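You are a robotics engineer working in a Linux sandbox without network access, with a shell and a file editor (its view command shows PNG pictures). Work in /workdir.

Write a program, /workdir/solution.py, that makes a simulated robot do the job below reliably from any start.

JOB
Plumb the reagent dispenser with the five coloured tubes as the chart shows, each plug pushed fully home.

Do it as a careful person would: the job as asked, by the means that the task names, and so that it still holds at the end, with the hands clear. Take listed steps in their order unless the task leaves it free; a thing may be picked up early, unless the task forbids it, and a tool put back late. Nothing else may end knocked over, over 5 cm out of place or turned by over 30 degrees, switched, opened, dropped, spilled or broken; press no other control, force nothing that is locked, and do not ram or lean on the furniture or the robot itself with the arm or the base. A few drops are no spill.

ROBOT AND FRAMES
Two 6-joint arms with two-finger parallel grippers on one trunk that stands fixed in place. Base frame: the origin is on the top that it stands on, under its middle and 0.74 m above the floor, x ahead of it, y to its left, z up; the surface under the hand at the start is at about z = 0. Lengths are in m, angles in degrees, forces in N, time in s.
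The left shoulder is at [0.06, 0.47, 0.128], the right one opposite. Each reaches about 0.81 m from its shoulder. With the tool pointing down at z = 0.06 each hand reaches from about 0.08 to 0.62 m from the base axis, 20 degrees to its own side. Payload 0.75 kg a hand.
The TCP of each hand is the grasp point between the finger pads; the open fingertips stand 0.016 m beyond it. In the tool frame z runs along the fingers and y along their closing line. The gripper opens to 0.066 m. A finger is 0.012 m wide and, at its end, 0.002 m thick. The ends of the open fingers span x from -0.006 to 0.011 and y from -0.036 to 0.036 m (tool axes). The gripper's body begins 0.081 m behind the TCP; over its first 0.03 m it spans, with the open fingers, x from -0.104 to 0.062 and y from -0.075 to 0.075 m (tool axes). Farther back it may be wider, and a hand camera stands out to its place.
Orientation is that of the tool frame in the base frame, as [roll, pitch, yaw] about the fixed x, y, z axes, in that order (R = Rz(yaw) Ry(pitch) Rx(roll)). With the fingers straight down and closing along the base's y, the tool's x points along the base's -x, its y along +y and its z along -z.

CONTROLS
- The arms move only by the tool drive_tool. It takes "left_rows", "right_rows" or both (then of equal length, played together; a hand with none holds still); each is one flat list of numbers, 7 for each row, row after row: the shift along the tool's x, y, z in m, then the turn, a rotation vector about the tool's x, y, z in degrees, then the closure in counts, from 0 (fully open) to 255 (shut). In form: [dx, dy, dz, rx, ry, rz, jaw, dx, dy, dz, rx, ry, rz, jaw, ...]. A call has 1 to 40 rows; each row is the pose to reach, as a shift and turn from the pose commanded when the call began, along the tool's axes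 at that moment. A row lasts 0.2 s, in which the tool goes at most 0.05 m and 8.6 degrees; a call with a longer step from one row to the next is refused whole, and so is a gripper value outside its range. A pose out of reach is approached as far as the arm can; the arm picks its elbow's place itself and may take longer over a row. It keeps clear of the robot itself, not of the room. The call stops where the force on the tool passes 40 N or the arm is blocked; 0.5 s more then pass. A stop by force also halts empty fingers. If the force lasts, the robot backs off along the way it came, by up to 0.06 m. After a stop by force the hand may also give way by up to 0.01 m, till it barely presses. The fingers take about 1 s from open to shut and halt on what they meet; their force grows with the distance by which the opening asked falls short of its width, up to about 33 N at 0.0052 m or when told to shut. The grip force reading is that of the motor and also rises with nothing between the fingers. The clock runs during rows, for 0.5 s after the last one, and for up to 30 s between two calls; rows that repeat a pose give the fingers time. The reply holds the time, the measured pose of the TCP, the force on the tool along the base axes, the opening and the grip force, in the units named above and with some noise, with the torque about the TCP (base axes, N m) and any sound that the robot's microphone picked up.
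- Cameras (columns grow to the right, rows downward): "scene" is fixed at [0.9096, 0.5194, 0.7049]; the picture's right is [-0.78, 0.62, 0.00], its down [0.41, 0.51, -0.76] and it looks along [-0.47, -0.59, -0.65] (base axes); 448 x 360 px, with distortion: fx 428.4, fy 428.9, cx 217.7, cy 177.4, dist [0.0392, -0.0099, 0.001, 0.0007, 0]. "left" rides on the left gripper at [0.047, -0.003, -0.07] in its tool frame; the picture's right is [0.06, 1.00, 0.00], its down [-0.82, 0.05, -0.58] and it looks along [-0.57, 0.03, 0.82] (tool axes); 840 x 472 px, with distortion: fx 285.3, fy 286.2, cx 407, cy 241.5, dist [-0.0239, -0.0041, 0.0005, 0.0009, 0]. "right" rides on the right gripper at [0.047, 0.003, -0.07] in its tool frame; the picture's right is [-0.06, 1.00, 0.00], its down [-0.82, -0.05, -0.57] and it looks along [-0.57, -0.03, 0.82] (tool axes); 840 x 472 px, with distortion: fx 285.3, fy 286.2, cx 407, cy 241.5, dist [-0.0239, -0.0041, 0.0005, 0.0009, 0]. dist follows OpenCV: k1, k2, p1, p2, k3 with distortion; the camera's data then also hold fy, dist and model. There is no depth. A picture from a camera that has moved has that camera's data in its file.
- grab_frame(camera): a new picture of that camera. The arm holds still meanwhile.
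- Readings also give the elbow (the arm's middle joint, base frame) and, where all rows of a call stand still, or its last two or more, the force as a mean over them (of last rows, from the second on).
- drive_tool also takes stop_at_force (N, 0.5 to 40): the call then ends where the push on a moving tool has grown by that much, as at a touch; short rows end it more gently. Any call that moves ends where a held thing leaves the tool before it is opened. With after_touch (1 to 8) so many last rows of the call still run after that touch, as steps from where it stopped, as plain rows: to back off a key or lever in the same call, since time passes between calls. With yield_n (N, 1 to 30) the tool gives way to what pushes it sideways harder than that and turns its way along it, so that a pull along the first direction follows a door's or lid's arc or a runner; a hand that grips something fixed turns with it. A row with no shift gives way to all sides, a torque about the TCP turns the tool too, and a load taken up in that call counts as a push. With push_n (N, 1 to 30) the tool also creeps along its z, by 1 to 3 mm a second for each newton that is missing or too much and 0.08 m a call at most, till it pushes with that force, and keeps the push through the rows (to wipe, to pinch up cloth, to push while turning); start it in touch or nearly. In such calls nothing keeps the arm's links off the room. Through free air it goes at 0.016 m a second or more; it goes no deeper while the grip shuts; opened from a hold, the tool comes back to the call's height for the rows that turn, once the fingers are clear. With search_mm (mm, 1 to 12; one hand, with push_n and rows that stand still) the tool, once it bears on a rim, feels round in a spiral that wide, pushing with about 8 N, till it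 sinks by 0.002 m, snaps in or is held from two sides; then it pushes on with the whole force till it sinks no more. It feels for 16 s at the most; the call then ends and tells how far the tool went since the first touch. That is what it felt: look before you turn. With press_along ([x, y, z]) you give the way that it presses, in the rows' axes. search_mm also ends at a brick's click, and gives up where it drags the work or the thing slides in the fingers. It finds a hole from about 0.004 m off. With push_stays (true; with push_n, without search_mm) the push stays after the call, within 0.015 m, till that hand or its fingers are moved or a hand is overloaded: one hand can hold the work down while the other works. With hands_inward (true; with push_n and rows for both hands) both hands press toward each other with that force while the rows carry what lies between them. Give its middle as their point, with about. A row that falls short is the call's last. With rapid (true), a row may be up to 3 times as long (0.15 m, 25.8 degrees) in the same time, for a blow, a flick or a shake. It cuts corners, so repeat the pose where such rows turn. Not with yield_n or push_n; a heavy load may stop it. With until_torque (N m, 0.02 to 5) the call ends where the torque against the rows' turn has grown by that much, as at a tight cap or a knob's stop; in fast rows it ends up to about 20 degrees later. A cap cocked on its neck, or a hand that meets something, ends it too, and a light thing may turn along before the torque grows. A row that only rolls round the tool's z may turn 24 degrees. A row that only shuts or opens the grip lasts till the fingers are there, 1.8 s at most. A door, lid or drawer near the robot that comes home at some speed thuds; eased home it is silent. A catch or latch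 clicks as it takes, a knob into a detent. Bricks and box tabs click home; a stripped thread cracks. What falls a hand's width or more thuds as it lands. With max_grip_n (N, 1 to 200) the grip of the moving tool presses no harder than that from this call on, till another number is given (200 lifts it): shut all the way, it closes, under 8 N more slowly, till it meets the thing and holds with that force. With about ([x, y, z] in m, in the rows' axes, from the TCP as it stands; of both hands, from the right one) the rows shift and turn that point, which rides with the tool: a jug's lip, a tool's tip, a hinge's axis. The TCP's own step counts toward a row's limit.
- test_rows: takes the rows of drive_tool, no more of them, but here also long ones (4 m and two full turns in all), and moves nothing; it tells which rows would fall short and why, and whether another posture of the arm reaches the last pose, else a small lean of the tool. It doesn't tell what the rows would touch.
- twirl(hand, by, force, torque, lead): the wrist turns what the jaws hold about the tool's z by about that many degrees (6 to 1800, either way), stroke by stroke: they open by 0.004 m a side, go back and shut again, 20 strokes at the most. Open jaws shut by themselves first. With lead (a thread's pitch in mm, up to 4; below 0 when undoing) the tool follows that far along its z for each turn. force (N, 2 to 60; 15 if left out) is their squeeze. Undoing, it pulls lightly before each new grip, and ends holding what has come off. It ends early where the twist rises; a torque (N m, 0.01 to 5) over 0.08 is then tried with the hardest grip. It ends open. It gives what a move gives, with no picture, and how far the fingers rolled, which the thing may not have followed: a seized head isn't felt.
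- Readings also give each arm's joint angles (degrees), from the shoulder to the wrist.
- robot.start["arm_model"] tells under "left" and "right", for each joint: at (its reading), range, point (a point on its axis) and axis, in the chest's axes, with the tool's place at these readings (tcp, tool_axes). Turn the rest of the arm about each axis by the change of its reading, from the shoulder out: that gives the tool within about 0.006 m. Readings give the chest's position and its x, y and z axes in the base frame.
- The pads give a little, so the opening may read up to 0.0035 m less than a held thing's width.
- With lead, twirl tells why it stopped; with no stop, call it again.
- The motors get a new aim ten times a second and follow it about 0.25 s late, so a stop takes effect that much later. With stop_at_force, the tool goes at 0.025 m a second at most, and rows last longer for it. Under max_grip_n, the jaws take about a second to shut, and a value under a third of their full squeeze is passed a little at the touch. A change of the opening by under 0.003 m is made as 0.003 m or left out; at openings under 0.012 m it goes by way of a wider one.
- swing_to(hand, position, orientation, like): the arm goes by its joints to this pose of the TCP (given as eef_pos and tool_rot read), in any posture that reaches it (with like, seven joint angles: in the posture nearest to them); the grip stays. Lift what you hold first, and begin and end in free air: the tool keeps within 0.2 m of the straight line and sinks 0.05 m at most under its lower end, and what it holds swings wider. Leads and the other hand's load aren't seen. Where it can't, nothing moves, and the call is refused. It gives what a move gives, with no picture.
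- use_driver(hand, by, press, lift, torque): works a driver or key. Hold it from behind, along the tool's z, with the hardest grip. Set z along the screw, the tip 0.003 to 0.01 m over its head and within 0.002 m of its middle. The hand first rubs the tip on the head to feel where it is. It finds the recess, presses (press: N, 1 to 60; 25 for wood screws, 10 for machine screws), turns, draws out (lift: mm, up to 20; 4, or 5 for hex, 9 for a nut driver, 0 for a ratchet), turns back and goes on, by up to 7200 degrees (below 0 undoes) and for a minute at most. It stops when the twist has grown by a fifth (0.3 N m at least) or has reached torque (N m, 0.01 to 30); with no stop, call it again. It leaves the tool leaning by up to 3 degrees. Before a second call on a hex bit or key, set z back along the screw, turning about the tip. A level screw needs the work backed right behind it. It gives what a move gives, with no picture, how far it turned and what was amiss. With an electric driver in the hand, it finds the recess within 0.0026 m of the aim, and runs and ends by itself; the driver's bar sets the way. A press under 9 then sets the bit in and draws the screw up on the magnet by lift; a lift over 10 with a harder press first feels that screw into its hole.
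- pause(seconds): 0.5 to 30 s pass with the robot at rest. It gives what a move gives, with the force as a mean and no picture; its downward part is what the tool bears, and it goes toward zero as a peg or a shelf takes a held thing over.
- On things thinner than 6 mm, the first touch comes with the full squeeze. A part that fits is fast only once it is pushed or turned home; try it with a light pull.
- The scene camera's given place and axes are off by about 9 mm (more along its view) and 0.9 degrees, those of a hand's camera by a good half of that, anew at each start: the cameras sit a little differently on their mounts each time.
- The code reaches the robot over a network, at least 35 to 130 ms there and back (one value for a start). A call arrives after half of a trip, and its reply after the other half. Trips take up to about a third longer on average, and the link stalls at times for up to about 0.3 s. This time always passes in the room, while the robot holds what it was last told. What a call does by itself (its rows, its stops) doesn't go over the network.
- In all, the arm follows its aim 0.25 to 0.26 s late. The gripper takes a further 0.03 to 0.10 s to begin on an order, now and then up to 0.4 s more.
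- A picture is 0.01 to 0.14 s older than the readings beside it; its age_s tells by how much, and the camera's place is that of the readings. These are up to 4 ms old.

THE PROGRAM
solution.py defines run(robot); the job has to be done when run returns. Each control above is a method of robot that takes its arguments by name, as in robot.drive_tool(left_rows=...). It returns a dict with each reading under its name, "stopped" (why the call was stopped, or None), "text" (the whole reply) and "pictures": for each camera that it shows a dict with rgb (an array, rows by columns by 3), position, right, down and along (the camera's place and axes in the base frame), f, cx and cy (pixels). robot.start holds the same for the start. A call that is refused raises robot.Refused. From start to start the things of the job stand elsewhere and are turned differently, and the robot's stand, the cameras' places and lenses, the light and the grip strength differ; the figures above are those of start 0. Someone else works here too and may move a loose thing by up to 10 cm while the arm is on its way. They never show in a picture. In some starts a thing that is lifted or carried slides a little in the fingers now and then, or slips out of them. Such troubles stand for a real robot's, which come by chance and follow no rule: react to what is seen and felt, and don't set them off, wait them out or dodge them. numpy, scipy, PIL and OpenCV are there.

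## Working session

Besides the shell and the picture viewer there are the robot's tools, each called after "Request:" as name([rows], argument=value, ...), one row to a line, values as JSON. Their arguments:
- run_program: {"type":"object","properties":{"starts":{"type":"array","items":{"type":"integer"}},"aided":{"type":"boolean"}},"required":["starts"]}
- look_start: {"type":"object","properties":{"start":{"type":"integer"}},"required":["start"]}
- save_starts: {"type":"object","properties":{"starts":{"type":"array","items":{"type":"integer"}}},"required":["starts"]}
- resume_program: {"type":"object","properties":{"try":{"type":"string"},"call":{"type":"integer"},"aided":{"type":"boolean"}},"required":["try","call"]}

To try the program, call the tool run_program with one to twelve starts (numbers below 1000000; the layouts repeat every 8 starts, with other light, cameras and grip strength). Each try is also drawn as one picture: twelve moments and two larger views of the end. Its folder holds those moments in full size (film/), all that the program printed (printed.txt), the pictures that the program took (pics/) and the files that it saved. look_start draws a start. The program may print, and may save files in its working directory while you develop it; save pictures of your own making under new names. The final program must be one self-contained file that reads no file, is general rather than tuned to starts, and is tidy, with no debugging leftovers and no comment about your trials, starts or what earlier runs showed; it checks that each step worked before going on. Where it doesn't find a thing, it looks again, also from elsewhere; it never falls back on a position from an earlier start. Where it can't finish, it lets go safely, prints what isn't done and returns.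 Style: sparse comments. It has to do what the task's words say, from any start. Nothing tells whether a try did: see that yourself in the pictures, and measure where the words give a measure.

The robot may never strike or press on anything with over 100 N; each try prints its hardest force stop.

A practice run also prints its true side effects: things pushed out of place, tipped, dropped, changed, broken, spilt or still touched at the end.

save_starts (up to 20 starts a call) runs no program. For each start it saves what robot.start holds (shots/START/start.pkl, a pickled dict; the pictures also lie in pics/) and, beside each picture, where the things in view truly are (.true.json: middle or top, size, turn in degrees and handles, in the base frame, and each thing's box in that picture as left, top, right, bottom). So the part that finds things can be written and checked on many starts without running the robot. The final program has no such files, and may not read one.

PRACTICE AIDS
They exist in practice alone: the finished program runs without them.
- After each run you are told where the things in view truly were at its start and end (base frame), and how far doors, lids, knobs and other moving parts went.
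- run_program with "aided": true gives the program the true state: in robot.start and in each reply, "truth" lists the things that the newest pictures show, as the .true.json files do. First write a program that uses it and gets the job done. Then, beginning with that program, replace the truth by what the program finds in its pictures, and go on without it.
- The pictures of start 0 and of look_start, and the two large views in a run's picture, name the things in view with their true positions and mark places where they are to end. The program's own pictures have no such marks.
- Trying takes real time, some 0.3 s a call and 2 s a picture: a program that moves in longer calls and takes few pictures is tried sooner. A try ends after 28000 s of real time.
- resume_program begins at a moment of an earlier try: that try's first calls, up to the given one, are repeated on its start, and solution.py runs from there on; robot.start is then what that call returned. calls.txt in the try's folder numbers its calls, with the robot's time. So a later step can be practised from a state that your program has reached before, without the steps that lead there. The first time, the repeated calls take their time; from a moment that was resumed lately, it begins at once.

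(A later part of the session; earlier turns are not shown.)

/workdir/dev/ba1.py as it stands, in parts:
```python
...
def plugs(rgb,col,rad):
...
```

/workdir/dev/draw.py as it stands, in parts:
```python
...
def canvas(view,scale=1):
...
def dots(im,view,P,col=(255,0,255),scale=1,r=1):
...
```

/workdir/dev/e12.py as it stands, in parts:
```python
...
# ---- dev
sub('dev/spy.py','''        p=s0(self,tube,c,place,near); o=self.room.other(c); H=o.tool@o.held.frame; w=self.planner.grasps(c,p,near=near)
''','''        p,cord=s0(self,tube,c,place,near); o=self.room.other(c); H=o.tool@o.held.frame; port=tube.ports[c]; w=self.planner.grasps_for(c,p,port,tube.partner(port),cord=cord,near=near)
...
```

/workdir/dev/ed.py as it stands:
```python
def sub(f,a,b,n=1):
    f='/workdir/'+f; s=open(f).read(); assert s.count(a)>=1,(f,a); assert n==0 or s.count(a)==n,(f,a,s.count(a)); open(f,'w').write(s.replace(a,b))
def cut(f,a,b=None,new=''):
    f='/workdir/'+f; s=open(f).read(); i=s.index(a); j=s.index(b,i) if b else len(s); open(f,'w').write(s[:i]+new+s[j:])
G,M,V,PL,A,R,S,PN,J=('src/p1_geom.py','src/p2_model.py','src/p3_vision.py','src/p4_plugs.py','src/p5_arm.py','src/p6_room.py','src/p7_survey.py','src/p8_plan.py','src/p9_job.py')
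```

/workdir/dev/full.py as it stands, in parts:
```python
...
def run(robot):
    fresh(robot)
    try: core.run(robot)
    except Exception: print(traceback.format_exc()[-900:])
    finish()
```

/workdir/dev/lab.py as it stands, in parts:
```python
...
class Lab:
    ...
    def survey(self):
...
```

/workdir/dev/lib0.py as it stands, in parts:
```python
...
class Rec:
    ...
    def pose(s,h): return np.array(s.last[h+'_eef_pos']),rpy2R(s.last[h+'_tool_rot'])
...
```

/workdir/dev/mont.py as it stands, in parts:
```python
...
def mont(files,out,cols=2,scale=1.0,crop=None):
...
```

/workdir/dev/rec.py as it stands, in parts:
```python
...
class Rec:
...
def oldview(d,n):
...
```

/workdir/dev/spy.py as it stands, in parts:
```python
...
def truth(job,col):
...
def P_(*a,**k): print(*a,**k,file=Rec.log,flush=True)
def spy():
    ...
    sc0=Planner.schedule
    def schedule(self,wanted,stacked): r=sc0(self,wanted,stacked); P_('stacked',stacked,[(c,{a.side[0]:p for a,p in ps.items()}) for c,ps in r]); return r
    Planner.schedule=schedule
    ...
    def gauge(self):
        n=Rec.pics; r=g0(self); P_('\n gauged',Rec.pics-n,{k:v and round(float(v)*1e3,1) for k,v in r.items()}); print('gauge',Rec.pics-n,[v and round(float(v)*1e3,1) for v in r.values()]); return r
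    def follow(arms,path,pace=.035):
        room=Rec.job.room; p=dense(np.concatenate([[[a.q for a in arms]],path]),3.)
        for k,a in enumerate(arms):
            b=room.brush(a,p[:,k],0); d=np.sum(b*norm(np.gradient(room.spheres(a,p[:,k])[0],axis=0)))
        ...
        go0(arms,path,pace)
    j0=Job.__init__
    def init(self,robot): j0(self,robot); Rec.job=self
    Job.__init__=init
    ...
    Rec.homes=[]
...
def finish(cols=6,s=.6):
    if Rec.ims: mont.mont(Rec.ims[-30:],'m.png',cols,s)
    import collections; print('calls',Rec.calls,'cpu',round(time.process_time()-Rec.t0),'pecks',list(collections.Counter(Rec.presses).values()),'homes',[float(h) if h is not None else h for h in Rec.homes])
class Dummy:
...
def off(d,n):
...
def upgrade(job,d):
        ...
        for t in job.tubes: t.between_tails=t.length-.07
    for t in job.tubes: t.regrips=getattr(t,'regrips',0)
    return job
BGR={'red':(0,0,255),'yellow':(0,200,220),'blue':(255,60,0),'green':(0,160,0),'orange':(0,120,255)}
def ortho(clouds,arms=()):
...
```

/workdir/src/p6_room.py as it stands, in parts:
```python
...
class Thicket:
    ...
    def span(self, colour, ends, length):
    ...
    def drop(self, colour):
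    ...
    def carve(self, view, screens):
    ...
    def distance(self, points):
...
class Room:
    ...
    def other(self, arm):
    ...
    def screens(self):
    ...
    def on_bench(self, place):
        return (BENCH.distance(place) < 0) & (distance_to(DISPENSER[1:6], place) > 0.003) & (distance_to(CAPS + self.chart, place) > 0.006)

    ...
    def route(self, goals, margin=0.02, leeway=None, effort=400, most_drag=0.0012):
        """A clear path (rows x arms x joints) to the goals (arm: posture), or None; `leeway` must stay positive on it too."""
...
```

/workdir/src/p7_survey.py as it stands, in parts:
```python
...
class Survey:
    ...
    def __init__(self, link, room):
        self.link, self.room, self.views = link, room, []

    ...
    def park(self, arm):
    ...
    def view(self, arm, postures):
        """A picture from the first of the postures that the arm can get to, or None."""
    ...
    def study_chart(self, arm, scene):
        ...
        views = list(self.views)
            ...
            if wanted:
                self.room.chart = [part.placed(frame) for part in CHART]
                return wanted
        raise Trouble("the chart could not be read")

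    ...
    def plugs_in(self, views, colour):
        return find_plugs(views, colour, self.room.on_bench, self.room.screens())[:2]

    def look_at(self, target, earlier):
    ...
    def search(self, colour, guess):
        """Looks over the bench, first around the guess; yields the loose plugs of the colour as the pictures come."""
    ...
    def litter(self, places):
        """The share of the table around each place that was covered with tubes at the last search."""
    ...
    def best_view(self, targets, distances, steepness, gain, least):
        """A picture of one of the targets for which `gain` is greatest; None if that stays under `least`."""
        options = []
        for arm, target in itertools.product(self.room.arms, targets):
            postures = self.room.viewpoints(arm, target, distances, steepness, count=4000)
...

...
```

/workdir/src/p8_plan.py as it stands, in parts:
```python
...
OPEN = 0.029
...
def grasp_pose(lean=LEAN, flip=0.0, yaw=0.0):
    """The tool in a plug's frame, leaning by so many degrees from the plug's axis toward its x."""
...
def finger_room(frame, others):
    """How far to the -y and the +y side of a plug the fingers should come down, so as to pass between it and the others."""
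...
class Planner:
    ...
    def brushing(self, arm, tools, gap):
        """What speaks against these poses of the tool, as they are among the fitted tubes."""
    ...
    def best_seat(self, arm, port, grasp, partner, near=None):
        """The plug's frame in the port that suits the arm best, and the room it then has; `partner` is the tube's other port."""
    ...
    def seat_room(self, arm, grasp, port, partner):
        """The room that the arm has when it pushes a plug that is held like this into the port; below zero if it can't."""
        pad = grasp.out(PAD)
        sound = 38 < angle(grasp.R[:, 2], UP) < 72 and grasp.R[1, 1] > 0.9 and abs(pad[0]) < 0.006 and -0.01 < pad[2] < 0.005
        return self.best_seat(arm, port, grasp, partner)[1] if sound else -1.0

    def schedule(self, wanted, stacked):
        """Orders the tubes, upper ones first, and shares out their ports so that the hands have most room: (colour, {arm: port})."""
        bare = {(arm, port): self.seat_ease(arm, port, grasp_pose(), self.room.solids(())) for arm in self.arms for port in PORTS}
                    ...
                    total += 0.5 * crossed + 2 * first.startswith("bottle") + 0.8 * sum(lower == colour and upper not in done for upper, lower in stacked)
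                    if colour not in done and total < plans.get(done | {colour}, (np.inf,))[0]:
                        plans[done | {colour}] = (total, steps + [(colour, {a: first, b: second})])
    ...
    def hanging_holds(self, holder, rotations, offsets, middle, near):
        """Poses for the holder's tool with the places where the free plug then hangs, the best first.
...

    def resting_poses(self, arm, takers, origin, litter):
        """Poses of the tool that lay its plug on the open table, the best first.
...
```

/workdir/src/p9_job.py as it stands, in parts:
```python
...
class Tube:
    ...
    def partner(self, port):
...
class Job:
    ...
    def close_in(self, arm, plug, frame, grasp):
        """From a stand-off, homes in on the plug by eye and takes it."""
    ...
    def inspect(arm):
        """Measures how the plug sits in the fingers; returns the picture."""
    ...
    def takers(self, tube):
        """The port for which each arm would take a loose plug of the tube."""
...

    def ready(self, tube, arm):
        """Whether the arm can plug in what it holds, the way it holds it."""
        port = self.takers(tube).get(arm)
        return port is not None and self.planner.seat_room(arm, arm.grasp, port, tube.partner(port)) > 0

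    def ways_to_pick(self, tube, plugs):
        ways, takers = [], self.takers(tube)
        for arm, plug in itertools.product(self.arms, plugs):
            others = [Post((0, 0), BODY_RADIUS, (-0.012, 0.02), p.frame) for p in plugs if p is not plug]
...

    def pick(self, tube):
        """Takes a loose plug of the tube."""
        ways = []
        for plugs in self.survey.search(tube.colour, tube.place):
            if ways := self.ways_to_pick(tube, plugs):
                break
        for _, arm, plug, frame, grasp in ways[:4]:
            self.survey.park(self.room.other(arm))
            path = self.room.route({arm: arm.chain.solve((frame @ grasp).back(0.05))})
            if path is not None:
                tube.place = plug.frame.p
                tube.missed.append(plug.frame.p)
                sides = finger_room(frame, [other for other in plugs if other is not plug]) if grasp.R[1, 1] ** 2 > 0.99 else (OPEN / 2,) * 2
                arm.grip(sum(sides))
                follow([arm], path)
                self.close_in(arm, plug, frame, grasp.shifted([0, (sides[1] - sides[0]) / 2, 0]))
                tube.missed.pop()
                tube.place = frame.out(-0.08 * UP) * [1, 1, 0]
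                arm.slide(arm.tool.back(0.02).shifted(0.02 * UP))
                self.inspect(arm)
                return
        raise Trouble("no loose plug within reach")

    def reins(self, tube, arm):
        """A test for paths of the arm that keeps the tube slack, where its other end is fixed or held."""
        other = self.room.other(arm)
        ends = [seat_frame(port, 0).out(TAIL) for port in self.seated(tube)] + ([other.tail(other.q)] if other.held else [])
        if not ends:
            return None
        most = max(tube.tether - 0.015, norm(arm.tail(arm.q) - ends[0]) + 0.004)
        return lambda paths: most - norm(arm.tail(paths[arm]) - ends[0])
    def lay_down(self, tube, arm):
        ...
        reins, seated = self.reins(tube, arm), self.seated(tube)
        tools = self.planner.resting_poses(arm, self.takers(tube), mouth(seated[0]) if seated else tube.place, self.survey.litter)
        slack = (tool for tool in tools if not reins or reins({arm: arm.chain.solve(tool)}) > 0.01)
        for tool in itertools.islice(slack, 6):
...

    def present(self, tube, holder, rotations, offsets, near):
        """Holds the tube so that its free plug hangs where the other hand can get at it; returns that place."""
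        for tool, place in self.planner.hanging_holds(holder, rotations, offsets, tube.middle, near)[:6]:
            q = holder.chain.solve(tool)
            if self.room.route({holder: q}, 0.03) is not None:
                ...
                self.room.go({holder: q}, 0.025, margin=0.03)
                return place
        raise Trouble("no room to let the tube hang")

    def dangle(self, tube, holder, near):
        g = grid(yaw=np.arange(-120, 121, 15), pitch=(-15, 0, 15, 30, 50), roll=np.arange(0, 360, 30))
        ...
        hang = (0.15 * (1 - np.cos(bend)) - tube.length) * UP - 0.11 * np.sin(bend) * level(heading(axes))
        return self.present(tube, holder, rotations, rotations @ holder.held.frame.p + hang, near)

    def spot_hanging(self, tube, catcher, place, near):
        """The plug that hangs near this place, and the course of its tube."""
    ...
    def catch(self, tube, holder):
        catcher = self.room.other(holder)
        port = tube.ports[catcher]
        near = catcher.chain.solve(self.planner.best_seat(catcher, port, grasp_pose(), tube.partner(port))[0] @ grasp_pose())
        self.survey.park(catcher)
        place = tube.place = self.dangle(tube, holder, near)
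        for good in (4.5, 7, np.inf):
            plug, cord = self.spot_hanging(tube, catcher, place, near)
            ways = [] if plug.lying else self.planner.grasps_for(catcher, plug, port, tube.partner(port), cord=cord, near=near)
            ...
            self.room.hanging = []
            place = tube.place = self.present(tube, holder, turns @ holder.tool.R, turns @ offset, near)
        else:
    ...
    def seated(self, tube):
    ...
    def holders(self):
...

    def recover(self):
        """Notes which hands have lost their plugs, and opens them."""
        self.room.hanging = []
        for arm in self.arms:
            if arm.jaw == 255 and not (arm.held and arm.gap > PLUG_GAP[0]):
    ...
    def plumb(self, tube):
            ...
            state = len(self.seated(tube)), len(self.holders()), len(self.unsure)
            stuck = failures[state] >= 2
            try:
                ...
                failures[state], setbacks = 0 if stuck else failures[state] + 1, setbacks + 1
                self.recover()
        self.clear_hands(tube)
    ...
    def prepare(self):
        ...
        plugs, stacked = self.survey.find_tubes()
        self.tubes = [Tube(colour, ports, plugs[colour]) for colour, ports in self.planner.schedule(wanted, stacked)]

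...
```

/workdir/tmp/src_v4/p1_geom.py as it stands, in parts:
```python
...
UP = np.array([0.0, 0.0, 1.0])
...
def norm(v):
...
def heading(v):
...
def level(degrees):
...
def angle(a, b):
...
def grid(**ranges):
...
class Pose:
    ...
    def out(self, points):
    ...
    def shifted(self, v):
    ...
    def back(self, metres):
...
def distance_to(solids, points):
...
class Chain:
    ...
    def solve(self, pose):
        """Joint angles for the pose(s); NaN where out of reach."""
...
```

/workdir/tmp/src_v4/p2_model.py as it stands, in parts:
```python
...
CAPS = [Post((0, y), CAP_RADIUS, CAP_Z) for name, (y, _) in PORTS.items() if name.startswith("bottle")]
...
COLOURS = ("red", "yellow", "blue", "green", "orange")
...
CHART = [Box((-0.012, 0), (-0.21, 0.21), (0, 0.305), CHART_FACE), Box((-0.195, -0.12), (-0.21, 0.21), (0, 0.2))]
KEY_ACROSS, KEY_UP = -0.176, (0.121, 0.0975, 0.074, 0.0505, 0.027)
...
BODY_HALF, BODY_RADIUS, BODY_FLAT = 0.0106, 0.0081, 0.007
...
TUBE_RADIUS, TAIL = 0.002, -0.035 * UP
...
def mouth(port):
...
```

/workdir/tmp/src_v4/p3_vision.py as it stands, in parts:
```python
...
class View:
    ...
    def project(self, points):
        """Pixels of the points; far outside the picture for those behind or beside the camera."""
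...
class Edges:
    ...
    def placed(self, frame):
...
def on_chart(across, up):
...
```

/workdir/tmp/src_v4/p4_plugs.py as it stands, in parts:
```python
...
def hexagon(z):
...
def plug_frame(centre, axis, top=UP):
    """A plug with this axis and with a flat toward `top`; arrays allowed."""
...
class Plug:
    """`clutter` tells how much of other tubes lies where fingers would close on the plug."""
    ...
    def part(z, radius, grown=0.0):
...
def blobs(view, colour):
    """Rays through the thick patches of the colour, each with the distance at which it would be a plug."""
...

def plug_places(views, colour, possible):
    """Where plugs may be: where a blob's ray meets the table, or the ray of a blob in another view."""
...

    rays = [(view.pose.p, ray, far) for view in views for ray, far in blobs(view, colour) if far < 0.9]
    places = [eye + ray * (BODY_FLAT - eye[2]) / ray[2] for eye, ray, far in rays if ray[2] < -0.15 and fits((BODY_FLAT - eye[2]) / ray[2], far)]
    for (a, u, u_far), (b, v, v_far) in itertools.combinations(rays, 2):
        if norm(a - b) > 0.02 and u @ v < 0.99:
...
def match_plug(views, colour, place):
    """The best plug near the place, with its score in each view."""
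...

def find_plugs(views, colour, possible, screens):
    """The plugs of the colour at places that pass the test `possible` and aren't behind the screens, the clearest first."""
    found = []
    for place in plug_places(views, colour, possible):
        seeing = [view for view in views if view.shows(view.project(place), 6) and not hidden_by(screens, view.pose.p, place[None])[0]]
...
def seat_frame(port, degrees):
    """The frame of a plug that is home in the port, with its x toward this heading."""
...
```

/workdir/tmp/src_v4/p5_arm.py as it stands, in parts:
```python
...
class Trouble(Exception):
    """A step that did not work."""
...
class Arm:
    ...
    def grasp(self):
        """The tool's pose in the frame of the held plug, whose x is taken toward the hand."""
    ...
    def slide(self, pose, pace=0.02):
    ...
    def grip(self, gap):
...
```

View /workdir/tmp/m.png

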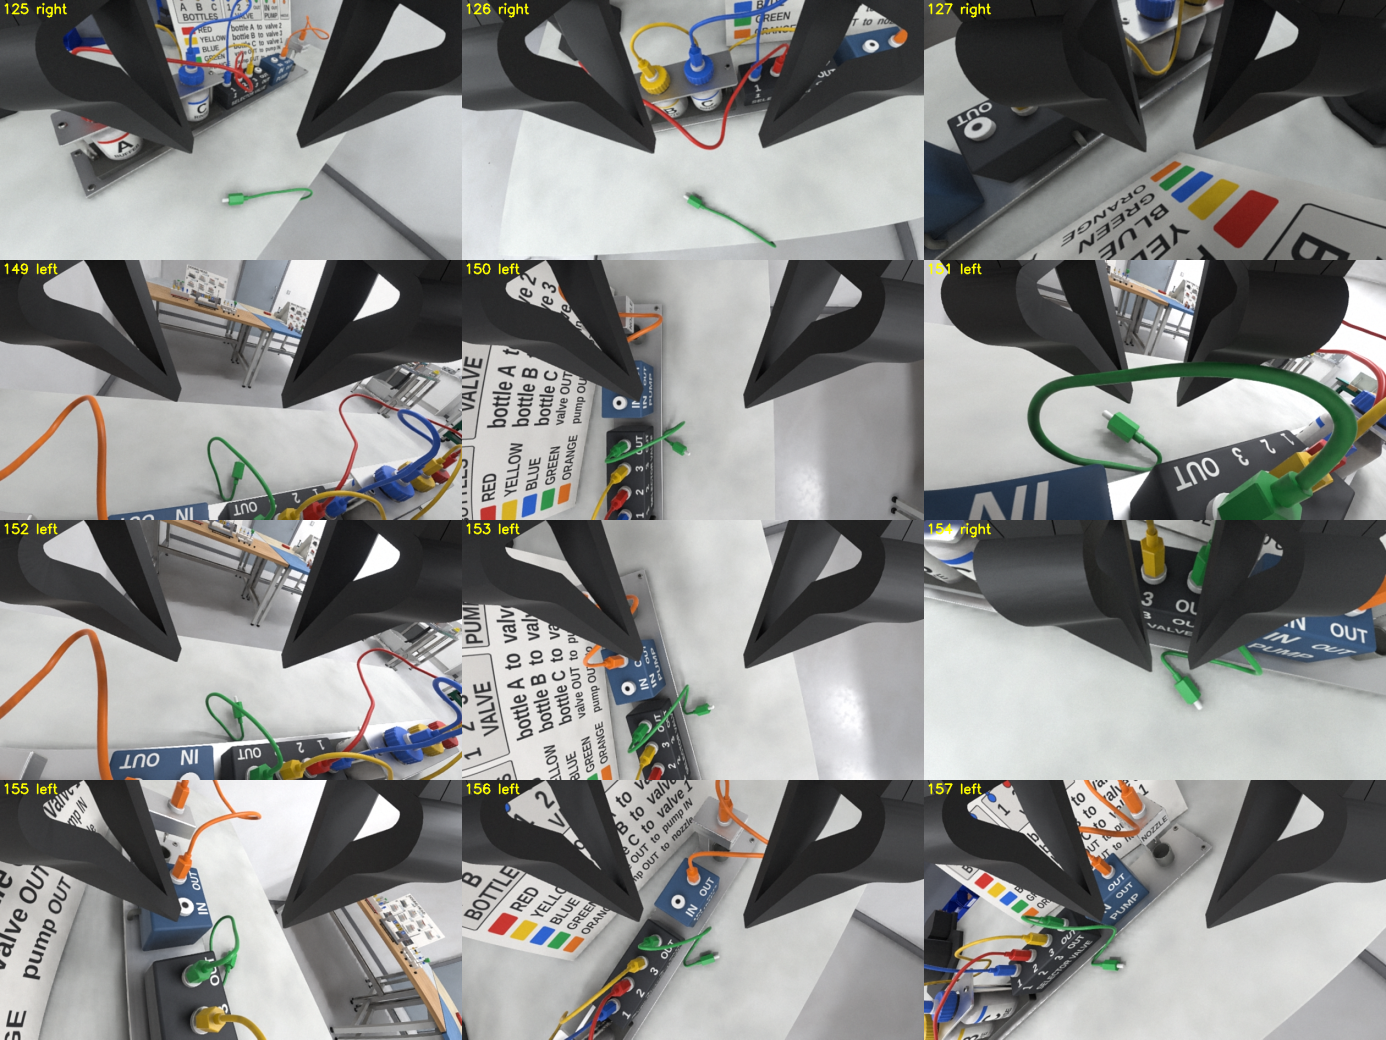

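```bash
cd /workdir/dev; sed -n 296,326p ../src/p3_vision.py; cat > e14.py <<'E'
from ed import *
# decoys
sub(PL,'def plug_places(views, colour, possible):','def plug_places(views, colour, possible, decoys):')
sub(PL,'''    rays = [(view.pose.p, ray, far) for view in views for ray, far in blobs(view, colour) if far < 0.9]
''','''    rays = [(view.pose.p, ray, far) for view in views for ray, far in blobs(view, colour)
            if far < 0.9 and all(norm(np.cross(ray, spot - view.pose.p)) > radius for spot, radius in decoys)]
''')
sub(PL,'''def find_plugs(views, colour, possible, screens):
    """The plugs of the colour at places that pass the test `possible` and aren't behind the screens, the clearest first."""
    found = []
    for place in plug_places(views, colour, possible):''','''def find_plugs(views, colour, possible, screens, decoys):
    """The plugs of the colour at places that pass the test `possible` and aren't behind the screens, the clearest first.

    `decoys` are the middles and radii of other things of that colour.
    """
    found = []
    for place in plug_places(views, colour, possible, decoys):''')
sub(S,'''        return find_plugs(views, colour, self.room.on_bench, self.room.screens())[:2]
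''','''        decoys = [(seat_frame(port, 0).p, 0.012) for port, fitted in self.room.plugged.items() if fitted == colour]
        decoys.append((self.swatches[COLOURS.index(colour)], 0.025))
        return find_plugs(views, colour, self.room.on_bench, self.room.screens(), decoys)[:2]
''')
sub(S,'''                self.room.chart = [part.placed(frame) for part in CHART]
''','''                self.room.chart = [part.placed(frame) for part in CHART]
                self.swatches = frame.out(on_chart([KEY_ACROSS] * len(KEY_UP), KEY_UP))
''')
sub(S,'self.link, self.room, self.views = link, room, []','self.link, self.room, self.views, self.swatches = link, room, [], None')
sub(R,'(distance_to(CAPS + self.chart, place) > 0.006)','(distance_to(CAPS + self.chart, place) > (0.006 if place[2] < 0.012 else 0.012))')
# planner
sub(PN,'38 < angle(grasp.R[:, 2], UP) < 72 and','35 < angle(grasp.R[:, 2], UP) < 79 and')
sub(PN,'def schedule(self, wanted, stacked):','def schedule(self, wanted, plugs, stacked):')
sub(PN,'''                    if colour not in done and''','''                    total += 0.05 * count * max([0] + [abs(plug.frame.p[1]) for plug in plugs[colour]])
                    if colour not in done and''')
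sub(PN,'"""Orders the tubes, upper ones first, and shares out their ports so that the hands have most room: (colour, {arm: port})."""','"""Orders the tubes and shares out their ports so that the hands have most room: (colour, {arm: port}).\n\n        Other things being equal, upper tubes go before lower ones and outer ones before inner ones.\n        """')
cut(PN,'    def resting_poses(','        options = []\n        for dip','''    def resting_poses(self, arm, takers, origin, stretch, litter):
        """Poses of the tool that lay its plug on the open table, the best first.

        One of the `takers` is to grip it well there. The tube comes from `origin`, and needs `stretch` of table;
        `litter` tells what lies around places.
        """
        yaws = np.arange(0, 360, 15)
        g = grid(x=(0.09, 0.115, 0.14, 0.165), y=np.arange(-0.45, 0.43, 0.03), yaw=yaws)
        places = np.c_[g["x"], g["y"], np.full(len(g["x"]), BODY_FLAT)]
        retakes, costs = plug_frame(places, level(g["yaw"])) @ grasp_pose(), []
        for taker in takers:
            ease = np.minimum(self.ease(taker, retakes, 0.03), self.ease(taker, retakes.back(0.05), 0.03))
            costs.append(12 * np.exp(-ease.clip(0) / 0.004) + self.brushing(taker, retakes, 0.03))
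        cost = ndimage.uniform_filter1d(np.min(costs, 0).reshape(-1, len(yaws)), 3, mode="wrap").ravel()
        drawn = (places - origin) * [1, 1, 0]
        cost += (angle(drawn, level(g["yaw"])) / 45) ** 2 + np.maximum(stretch - norm(drawn), 0) / 0.05
        spots = places[::len(yaws)]
        curtains = np.linspace(origin * [1, 1, 0], spots, 12, axis=1)[:, :, None] + np.arange(0, 0.2, 0.03)[:, None] * UP
        cost += (30 * litter(spots) + 2 * np.exp(-self.room.thicket.distance(curtains).min((1, 2)) / 0.02)).repeat(len(yaws))
''')
# job
sub(J,'self.planner.schedule(wanted, stacked)','self.planner.schedule(wanted, plugs, stacked)')
sub(J,'''    def ready(self, tube, arm):
        """Whether the arm can plug in what it holds, the way it holds it."""
        port = self.takers(tube).get(arm)
        return port is not None and self.planner.seat_room(arm, arm.grasp, port, tube.partner(port)) > 0
''','''    def ready(self, tube, arm):
        """Whether the arm can plug in what it holds, the way it holds it; with some to spare while a new grip is easy to get."""
        port = self.takers(tube).get(arm)
        easy = len(self.holders()) == 1 and not self.seated(tube)
        if port is None or (easy and angle(arm.grasp.R[:, 2], UP) > 72):
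            return False
        return self.planner.seat_room(arm, arm.grasp, port, tube.partner(port)) > (0.003 if easy else -0.001)
''')
sub(J,'''        tools = self.planner.resting_poses(arm, self.takers(tube), mouth(seated[0]) if seated else tube.place, self.survey.litter)
''','''        if not reins and arm.tool.p[2] < 0.8 * tube.length:
            with contextlib.suppress(Trouble):
                self.dangle(tube, arm)
        origin, stretch = mouth(seated[0]) if seated else tube.place, 0.12 if reins else 0.9 * tube.length
        tools = self.planner.resting_poses(arm, self.takers(tube), origin, stretch, self.survey.litter)
''')
sub(J,'''    def present(self, tube, holder, rotations, offsets, near):
        """Holds the tube so that its free plug hangs where the other hand can get at it; returns that place."""
        for tool, place in self.planner.hanging_holds(holder, rotations, offsets, tube.middle, near)[:6]:
''','''    def plugging_posture(self, tube, arm):
        port = tube.ports[arm]
        return arm.chain.solve(self.planner.best_seat(arm, port, grasp_pose(), tube.partner(port))[0] @ grasp_pose())

    def present(self, tube, holder, rotations, offsets):
        """Holds the tube so that its free plug hangs where the other hand can get at it."""
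        near = self.plugging_posture(tube, self.room.other(holder))
        for tool, place in self.planner.hanging_holds(holder, rotations, offsets, tube.middle, near)[:6]:
''')
sub(J,'''                return place
        raise Trouble("no room''','''                tube.place = place
                return
        raise Trouble("no room''')
sub(J,'def dangle(self, tube, holder, near):','def dangle(self, tube, holder):')
sub(J,'return self.present(tube, holder, rotations, rotations @ holder.held.frame.p + hang, near)','self.present(tube, holder, rotations, rotations @ holder.held.frame.p + hang)')
sub(J,'''        port = tube.ports[catcher]
        near = catcher.chain.solve(self.planner.best_seat(catcher, port, grasp_pose(), tube.partner(port))[0] @ grasp_pose())
        self.survey.park(catcher)
        place = tube.place = self.dangle(tube, holder, near)
''','''        port, near = tube.ports[catcher], self.plugging_posture(tube, catcher)
        self.survey.park(catcher)
        self.dangle(tube, holder)
''')
sub(J,'self.spot_hanging(tube, catcher, place, near)','self.spot_hanging(tube, catcher, tube.place, near)')
sub(J,'place = tube.place = self.present(tube, holder, turns @ holder.tool.R, turns @ offset, near)','self.present(tube, holder, turns @ holder.tool.R, turns @ offset)')
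sub(J,'stuck = failures[state] >= 2','stuck = failures[state] >= (2 if self.holders() or self.unsure else 4)')
sub('dev/spy.py','def schedule(self,wanted,stacked): r=sc0(self,wanted,stacked)','def schedule(self,wanted,plugs,stacked): r=sc0(self,wanted,plugs,stacked)')
sub('dev/spy.py',"    for t in job.tubes: t.regrips=getattr(t,'regrips',0)\n","    for t in job.tubes: t.regrips=getattr(t,'regrips',0)\n    if not hasattr(job.survey,'swatches'): job.survey.swatches=job.room.chart[1].frame.out(on_chart([KEY_ACROSS]*5,KEY_UP))\n")
sub('dev/spy.py',"    j0=Job.__init__\n","""    ld0=Job.let_go
    def let_go(arm):
        if arm.held: P=arm.tool@arm.held.frame; P.p[2]<.06 and P_(' laid',arm.side[0],P.p.round(3),round(heading(P.R[:,2])),'dip',round(angle(P.R[:,2],UP)-90))
        ld0(arm)
    Job.let_go=staticmethod(let_go)
    j0=Job.__init__
""")
sub('dev/spy.py',"print('calls',Rec.calls,","import resource; print('MB',resource.getrusage(resource.RUSAGE_SELF).ru_maxrss//1000,'calls',Rec.calls,")
sub('dev/full.py',"print(traceback.format_exc()[-900:])","print('CAP' if Rec.calls>=Rec.cap else traceback.format_exc()[-900:])")
E
python e14.py; cat > t36.py <<'E'
from spy import *
Rec.F=np.array([.375,0,0])
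for n,col in ((328,'yellow'),(436,'green'),(526,'green')):
    job=off('032_start16',n); tube=[t for t in job.tubes if t.colour==col][0]; a=job.holders()[0]; seated=job.seated(tube)
    t0=time.time(); tools=job.planner.resting_poses(a,job.takers(tube),mouth(seated[0]) if seated else np.array([.13,.03,.1]),.12 if seated else .9*tube.length,job.survey.litter)
    print(n,col,a.side,'origin',tube.place,len(tools),[x.side for x in job.takers(tube)],time.time()-t0,job.ready(tube,a))
    reins=job.reins(tube,a)
    for tool in [t for t in tools if not reins or reins({a:a.chain.solve(t)})>.01][:4]:
        P=tool@a.held.frame; a.held,h=None,a.held
        w=job.ways_to_pick(tube,[Plug(tube.colour,plug_frame(P.p*[1,1,0]+.007*UP,P.R[:,2]*[1,1,0]))]); a.held=h
        print('     ->',P.p,round(heading(P.R[:,2])),round(angle(P.R[:,2],UP)-90),[(x[1].side[0],round(float(x[0]),1),round(angle(x[4].R[:,2],UP))) for x in w[:3]])
D='/workdir/runs/032_start16'
for n,ps in ((440,(125,126)),(531,(149,150)),(541,(152,153))):
    job=off('032_start16',n); vs=[oldview(D,k) for k in ps]
    print(n,[(p.frame.p,p.axis) for p in job.survey.plugs_in(vs,'green')],truth(job,'green'),job.survey.swatches[3])
    print('   old',[(p.frame.p,p.axis) for p in find_plugs(vs,'green',lambda p:True,job.room.screens(),[])])
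import resource; print(resource.getrusage(resource.RUSAGE_SELF).ru_maxrss//1000)
E
python t36.py
```

```text
def on_chart(across, up):
    g = grid(across=across, up=up)
    return CHART_FACE.out(np.c_[0 * g["up"], g["across"], g["up"]])


def chart_marks(_):
    marks = {f"{colour} ink": on_chart(KEY_ACROSS + np.array([-0.011, 0, 0.011]), [up]) for colour, up in zip(COLOURS, KEY_UP)}
    marks["ink"] = on_chart(DOTS_ACROSS, [DOTS_UP, DOTS_UP + 0.012])
    return marks


def find_chart(views, start, metres):
    """The chart's frame, searched for within so many metres of `start`, and its score."""
    stages = ((metres, int(metres / 0.006) | 1, 36, 13, 4), (0.018, 10, 8, 9, 2.5), (0.005, 6, 2, 5, 1))
    return search_frame(views, chart_marks, start, stages)


def read_chart(views, frame):
    """The two ports of each colour, from the dots over the ports' names; None unless all dots are legible."""
    dots = frame.out(on_chart(DOTS_ACROSS, DOTS_UP + np.array([-0.002, 0.002, 0.01, 0.018]))).reshape(len(PORTS), -1, 3)
    votes = np.zeros((len(PORTS), len(COLOURS)))
    for view in views:
        uv = view.project(dots)
        vivid = view.shows(uv) * ~hidden_by(DISPENSER, view.pose.p, dots) * np.clip(sample(view.layer(CHROMA), uv) / 0.1 - 1.5, 0, 1)
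        votes += np.array([np.mean(vivid * sample(view.layer(colour), uv), 1) for colour in COLOURS]).T
    wanted = {colour: [port for port, vote in zip(PORTS, votes) if vote[k] > 0.12 + 0.6 * vote.sum()] for k, colour in enumerate(COLOURS)}
    return wanted if all(len(ports) == 2 for ports in wanted.values()) else None


328 yellow right origin [0.0768 0.0787 0.    ] 2133 ['left', 'right'] 1.7533226013183594 False
     -> [ 0.165  -0.39    0.0095] -90 0 [('r', 0.3, 53), ('r', 0.9, 60), ('r', 1.1, 47)]
     -> [ 0.165  -0.42    0.0095] -90 0 [('r', 0.3, 53), ('r', 0.9, 60), ('r', 1.1, 47)]
     -> [ 0.165  -0.42    0.0095] -75 0 [('r', 0.3, 53), ('r', 0.9, 60), ('r', 1.1, 47)]
     -> [ 0.165  -0.45    0.0095] -90 0 [('r', 0.3, 53), ('r', 0.9, 60), ('r', 1.1, 47)]
436 green right origin [0.1655 0.0244 0.    ] 1394 ['left', 'right'] 1.460529088973999 False
     -> [ 0.165  -0.42    0.0095] -90 0 [('r', 0.3, 53), ('r', 1.0, 60), ('r', 1.1, 47)]
     -> [ 0.165  -0.42    0.0095] -75 0 [('r', 0.3, 53), ('r', 1.0, 60), ('r', 1.1, 47)]
     -> [ 0.165  -0.45    0.0095] -90 0 [('r', 0.3, 53), ('r', 1.0, 60), ('r', 1.1, 47)]
     -> [ 0.165  -0.45    0.0095] -75 0 [('r', 0.3, 53), ('r', 1.0, 60), ('r', 1.1, 47)]
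526 green right origin [0.06  0.036 0.   ] 2584 ['right'] 1.6715521812438965 True
     -> [ 0.115 -0.09   0.012] -75 15 [('r', 10.1, 90), ('r', 11.3, 90), ('r', 11.8, 90)]
     -> [ 0.115 -0.09   0.012] -90 15 [('r', 10.6, 90), ('r', 10.6, 90), ('r', 11.1, 90)]
     -> [ 0.14  -0.06   0.019] -75 45 [('r', 12.4, 105), ('r', 13.5, 104), ('r', 15.3, 120)]
     -> [ 0.115 -0.09   0.012] -105 15 [('r', 9.5, 90), ('r', 9.9, 90), ('r', 10.8, 90)]
440 [(array([ 0.1831, -0.209 ,  0.0067]), array([-0.5886, -0.8084,  0.0093]))] [([0.232, -0.131, -0.146], 129.0, 16), ([0.182, -0.21, 0.008], 148.0, 93)] [-0.137  -0.0399  0.0437]
   old [(array([ 0.1831, -0.209 ,  0.0067]), array([-0.5886, -0.8084,  0.0093])), (array([-0.1297, -0.0559,  0.0488]), array([-0.6968,  0.5329, -0.48  ]))]
531 [(array([0.0805, 0.0191, 0.0206]), array([ 0.8477, -0.5148, -0.1279])), (array([0.0719, 0.017 , 0.0071]), array([-0.9896,  0.1436, -0.0036]))] [([0.0, 0.036, 0.07], -45.0, 0), ([0.114, -0.013, 0.051], -39.0, 109)] [-0.137  -0.0399  0.0437]
   old [(array([0.0805, 0.0191, 0.0206]), array([ 0.8477, -0.5148, -0.1279])), (array([0.0719, 0.017 , 0.0071]), array([-0.9896,  0.1436, -0.0036]))]
541 [(array([0.0863, 0.0273, 0.0202]), array([0.894 , 0.2414, 0.3775])), (array([0.0834, 0.0215, 0.0072]), array([-0.986 ,  0.1663,  0.0157]))] [([0.0, 0.036, 0.07], -45.0, 0), ([0.083, 0.05, 0.014], -42.0, 95)] [-0.137  -0.0399  0.0437]
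   old [(array([0.0863, 0.0273, 0.0202]), array([0.894 , 0.2414, 0.3775])), (array([0.0834, 0.0215, 0.0072]), array([-0.986 ,  0.1663,  0.0157]))]
272
```

```bash
cd /workdir/dev; cat > t38.py <<'E'
from spy import *
Rec.F=np.array([.375,0,0]); D='/workdir/runs/032_start16'; ims=[]
for n,ps in ((531,(149,150)),(541,(152,153))):
    job=off('032_start16',n); vs=[oldview(D,k) for k in ps]
    for k,v in zip(ps,vs):
        T=[np.array(t['centre'])-Rec.F for t in v.e['truth'] if t['name']=='green plug']; print(k,T)
    T=[t for t in T if t[2]<.05][0]
    found=find_plugs(vs,'green',job.room.on_bench,job.room.screens(),[])
    print([(p.frame.p,p.axis) for p in found])
    for pl in plug_places(vs,'green',job.room.on_bench,[]): f,s=match_plug(vs,'green',pl); print('  ',pl,f.p,f.R[:,2],s)
    for v in vs:
        im=canvas(v,4); dots(im,v,T[None],(0,0,255),4); dots(im,v,np.array([mouth(p) for p in PORTS]),(255,0,0),4)
        for p in found: dots(im,v,p.frame.out(np.r_[hexagon(BODY_HALF),hexagon(-BODY_HALF),[[0,0,NOSE.z[1]]]]),(255,0,255),4)
        u=(v.project(T)*4).astype(int); ims.append(cv2.copyMakeBorder(im,320,320,320,320,0)[u[1]:u[1]+640,u[0]:u[0]+640][::-1,::-1].copy())
mont.mont(ims,'/workdir/tmp/m.png',2,.9)
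E
python t38.py
```

```text
149 [array([0.   , 0.036, 0.07 ]), array([0.081, 0.02 , 0.023])]
150 [array([0.   , 0.036, 0.07 ]), array([0.081, 0.02 , 0.023])]
[(array([0.0805, 0.0191, 0.0206]), array([ 0.8477, -0.5148, -0.1279])), (array([0.0719, 0.017 , 0.0071]), array([-0.9896,  0.1436, -0.0036]))]
   [0.0837 0.015  0.007 ] [0.0857 0.013  0.007 ] [ 0.9397 -0.342   0.    ] [0.5808 0.5378]
   [-0.0373  0.0083  0.007 ] [-0.0353  0.0083  0.007 ] [-1.  0.  0.] [0.     0.0337]
   [0.0781 0.0145 0.007 ] [0.0741 0.0165 0.007 ] [-0.9848  0.1736  0.    ] [0.5303 0.5903]
   [-0.0519 -0.007   0.007 ] [-0.0479 -0.009   0.007 ] [-0.9397  0.342   0.    ] [0.     0.2611]
   [0.056  0.0416 0.007 ] [0.056  0.0376 0.007 ] [-0.5    0.866  0.   ] [0.1688 0.3816]
   [0.0795 0.0182 0.016 ] [0.0815 0.0182 0.019 ] [ 0.8138 -0.4698 -0.342 ] [0.697  0.6873]
152 [array([0.   , 0.036, 0.07 ]), array([0.086, 0.028, 0.021])]
153 [array([0.   , 0.036, 0.07 ]), array([0.086, 0.028, 0.021])]
[(array([0.0863, 0.0273, 0.0202]), array([0.894 , 0.2414, 0.3775])), (array([0.0834, 0.0215, 0.0072]), array([-0.986 ,  0.1663,  0.0157]))]
   [0.0879 0.0211 0.007 ] [0.0899 0.0211 0.007 ] [1. 0. 0.] [0.5829 0.596 ]
   [0.0797 0.0203 0.007 ] [0.0797 0.0223 0.007 ] [-0.9397  0.342   0.    ] [0.4864 0.5533]
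   [-0.0024  0.0327  0.0706] [0.0016 0.0367 0.0736] [ 0.0271  0.101  -0.9945] [0.4656 0.6704]
   [0.0826 0.0265 0.02  ] [0.0866 0.0285 0.023 ] [0.8754 0.2346 0.4226] [0.6463 0.7169]
```

View /workdir/tmp/m.png

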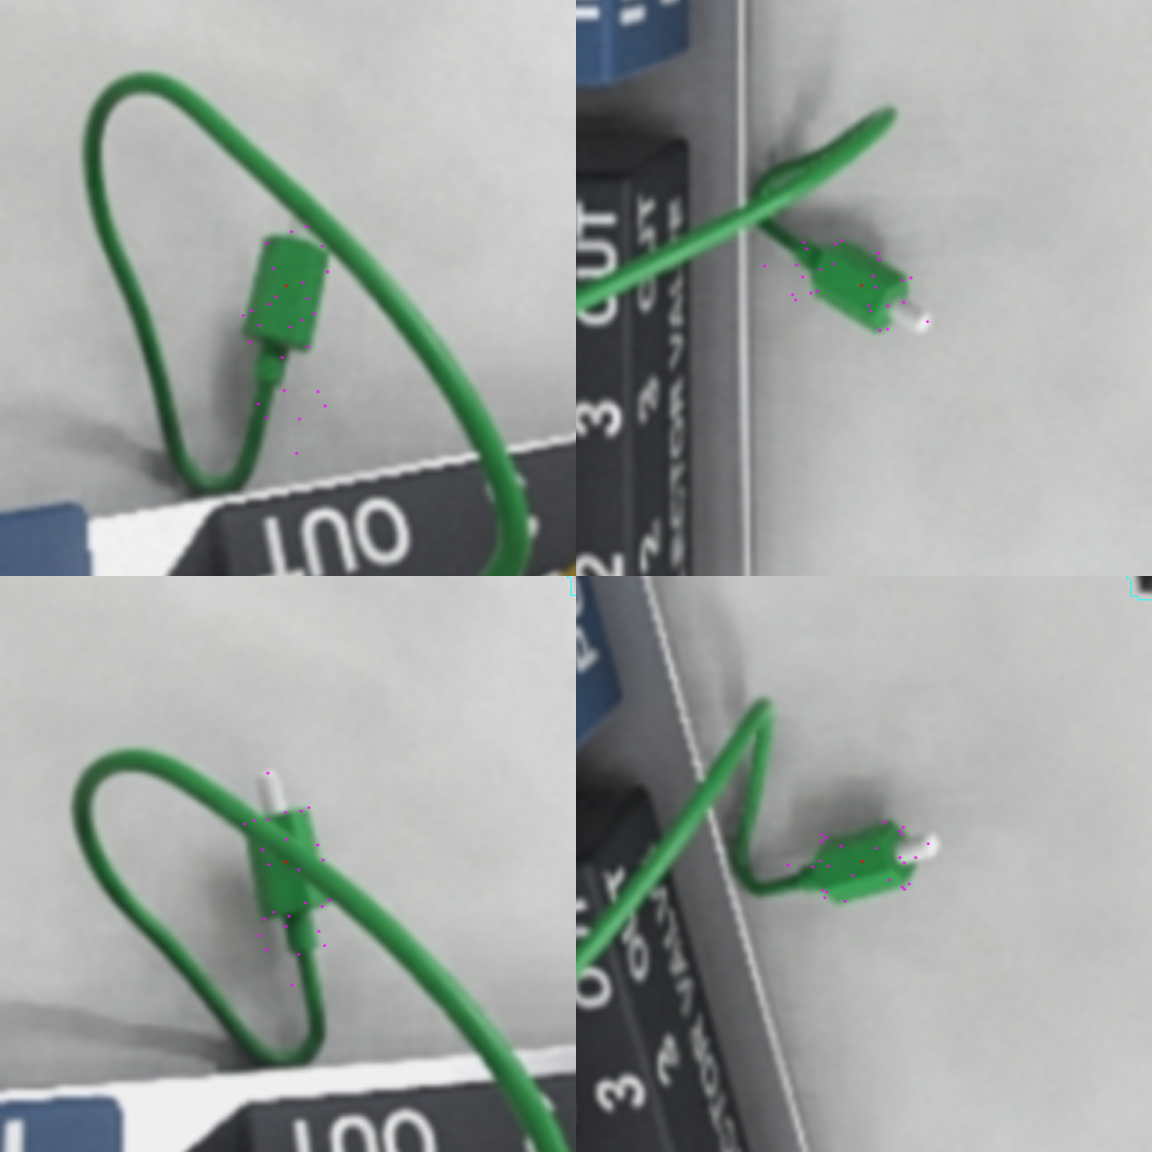

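```bash
cd /workdir/dev; free -m; cat > e15.py <<'E'
from ed import *
cut(J,'    def pick(self, tube):','    def reins(','''    def pick(self, tube):
        """Takes a loose plug of the tube."""
        ways, seated = [], self.seated(tube)
        for plugs in self.survey.search(tube.colour, tube.place):
            if seated and plugs:
                plugs = plugs[:1]
                self.room.thicket.span(tube.colour, [seat_frame(seated[0], 0).out(TAIL), plugs[0].frame.out(TAIL)], tube.between_tails)
                for view in self.survey.views:
                    self.room.thicket.carve(view, self.room.screens())
            if ways := self.ways_to_pick(tube, plugs):
                break
        for _, arm, plug, frame, grasp in ways[:4]:
            self.survey.park(self.room.other(arm))
            path = self.room.route({arm: arm.chain.solve((frame @ grasp).back(0.05))})
            if path is not None:
                break
        else:
            raise Trouble("no loose plug within reach")
        self.room.thicket.drop(tube.colour)
        tube.place = plug.frame.p
        tube.missed.append(plug.frame.p)
        sides = finger_room(frame, [other for other in plugs if other is not plug]) if grasp.R[1, 1] ** 2 > 0.99 else (OPEN / 2,) * 2
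        arm.grip(sum(sides))
        follow([arm], path)
        self.close_in(arm, plug, frame, grasp.shifted([0, (sides[1] - sides[0]) / 2, 0]))
        tube.missed.pop()
        arm.slide(arm.tool.back(0.02).shifted(0.02 * UP))
        self.inspect(arm)

''')
sub(J,'''    def recover(self):
        """Notes which hands have lost their plugs, and opens them."""
        self.room.hanging = []
''','''    def recover(self, tube):
        """Notes which hands have lost their plugs, and opens them."""
        self.room.hanging = []
        if len(self.seated(tube)) < 2:
            self.room.thicket.drop(tube.colour)
''')
sub(J,'self.recover()','self.recover(tube)')
E
python e15.py; python -c "from spy import *"
```

```text
               total        used        free      shared  buff/cache   available
Mem:            3984         358        3457          13         405        3626
Swap:              0           0           0
```

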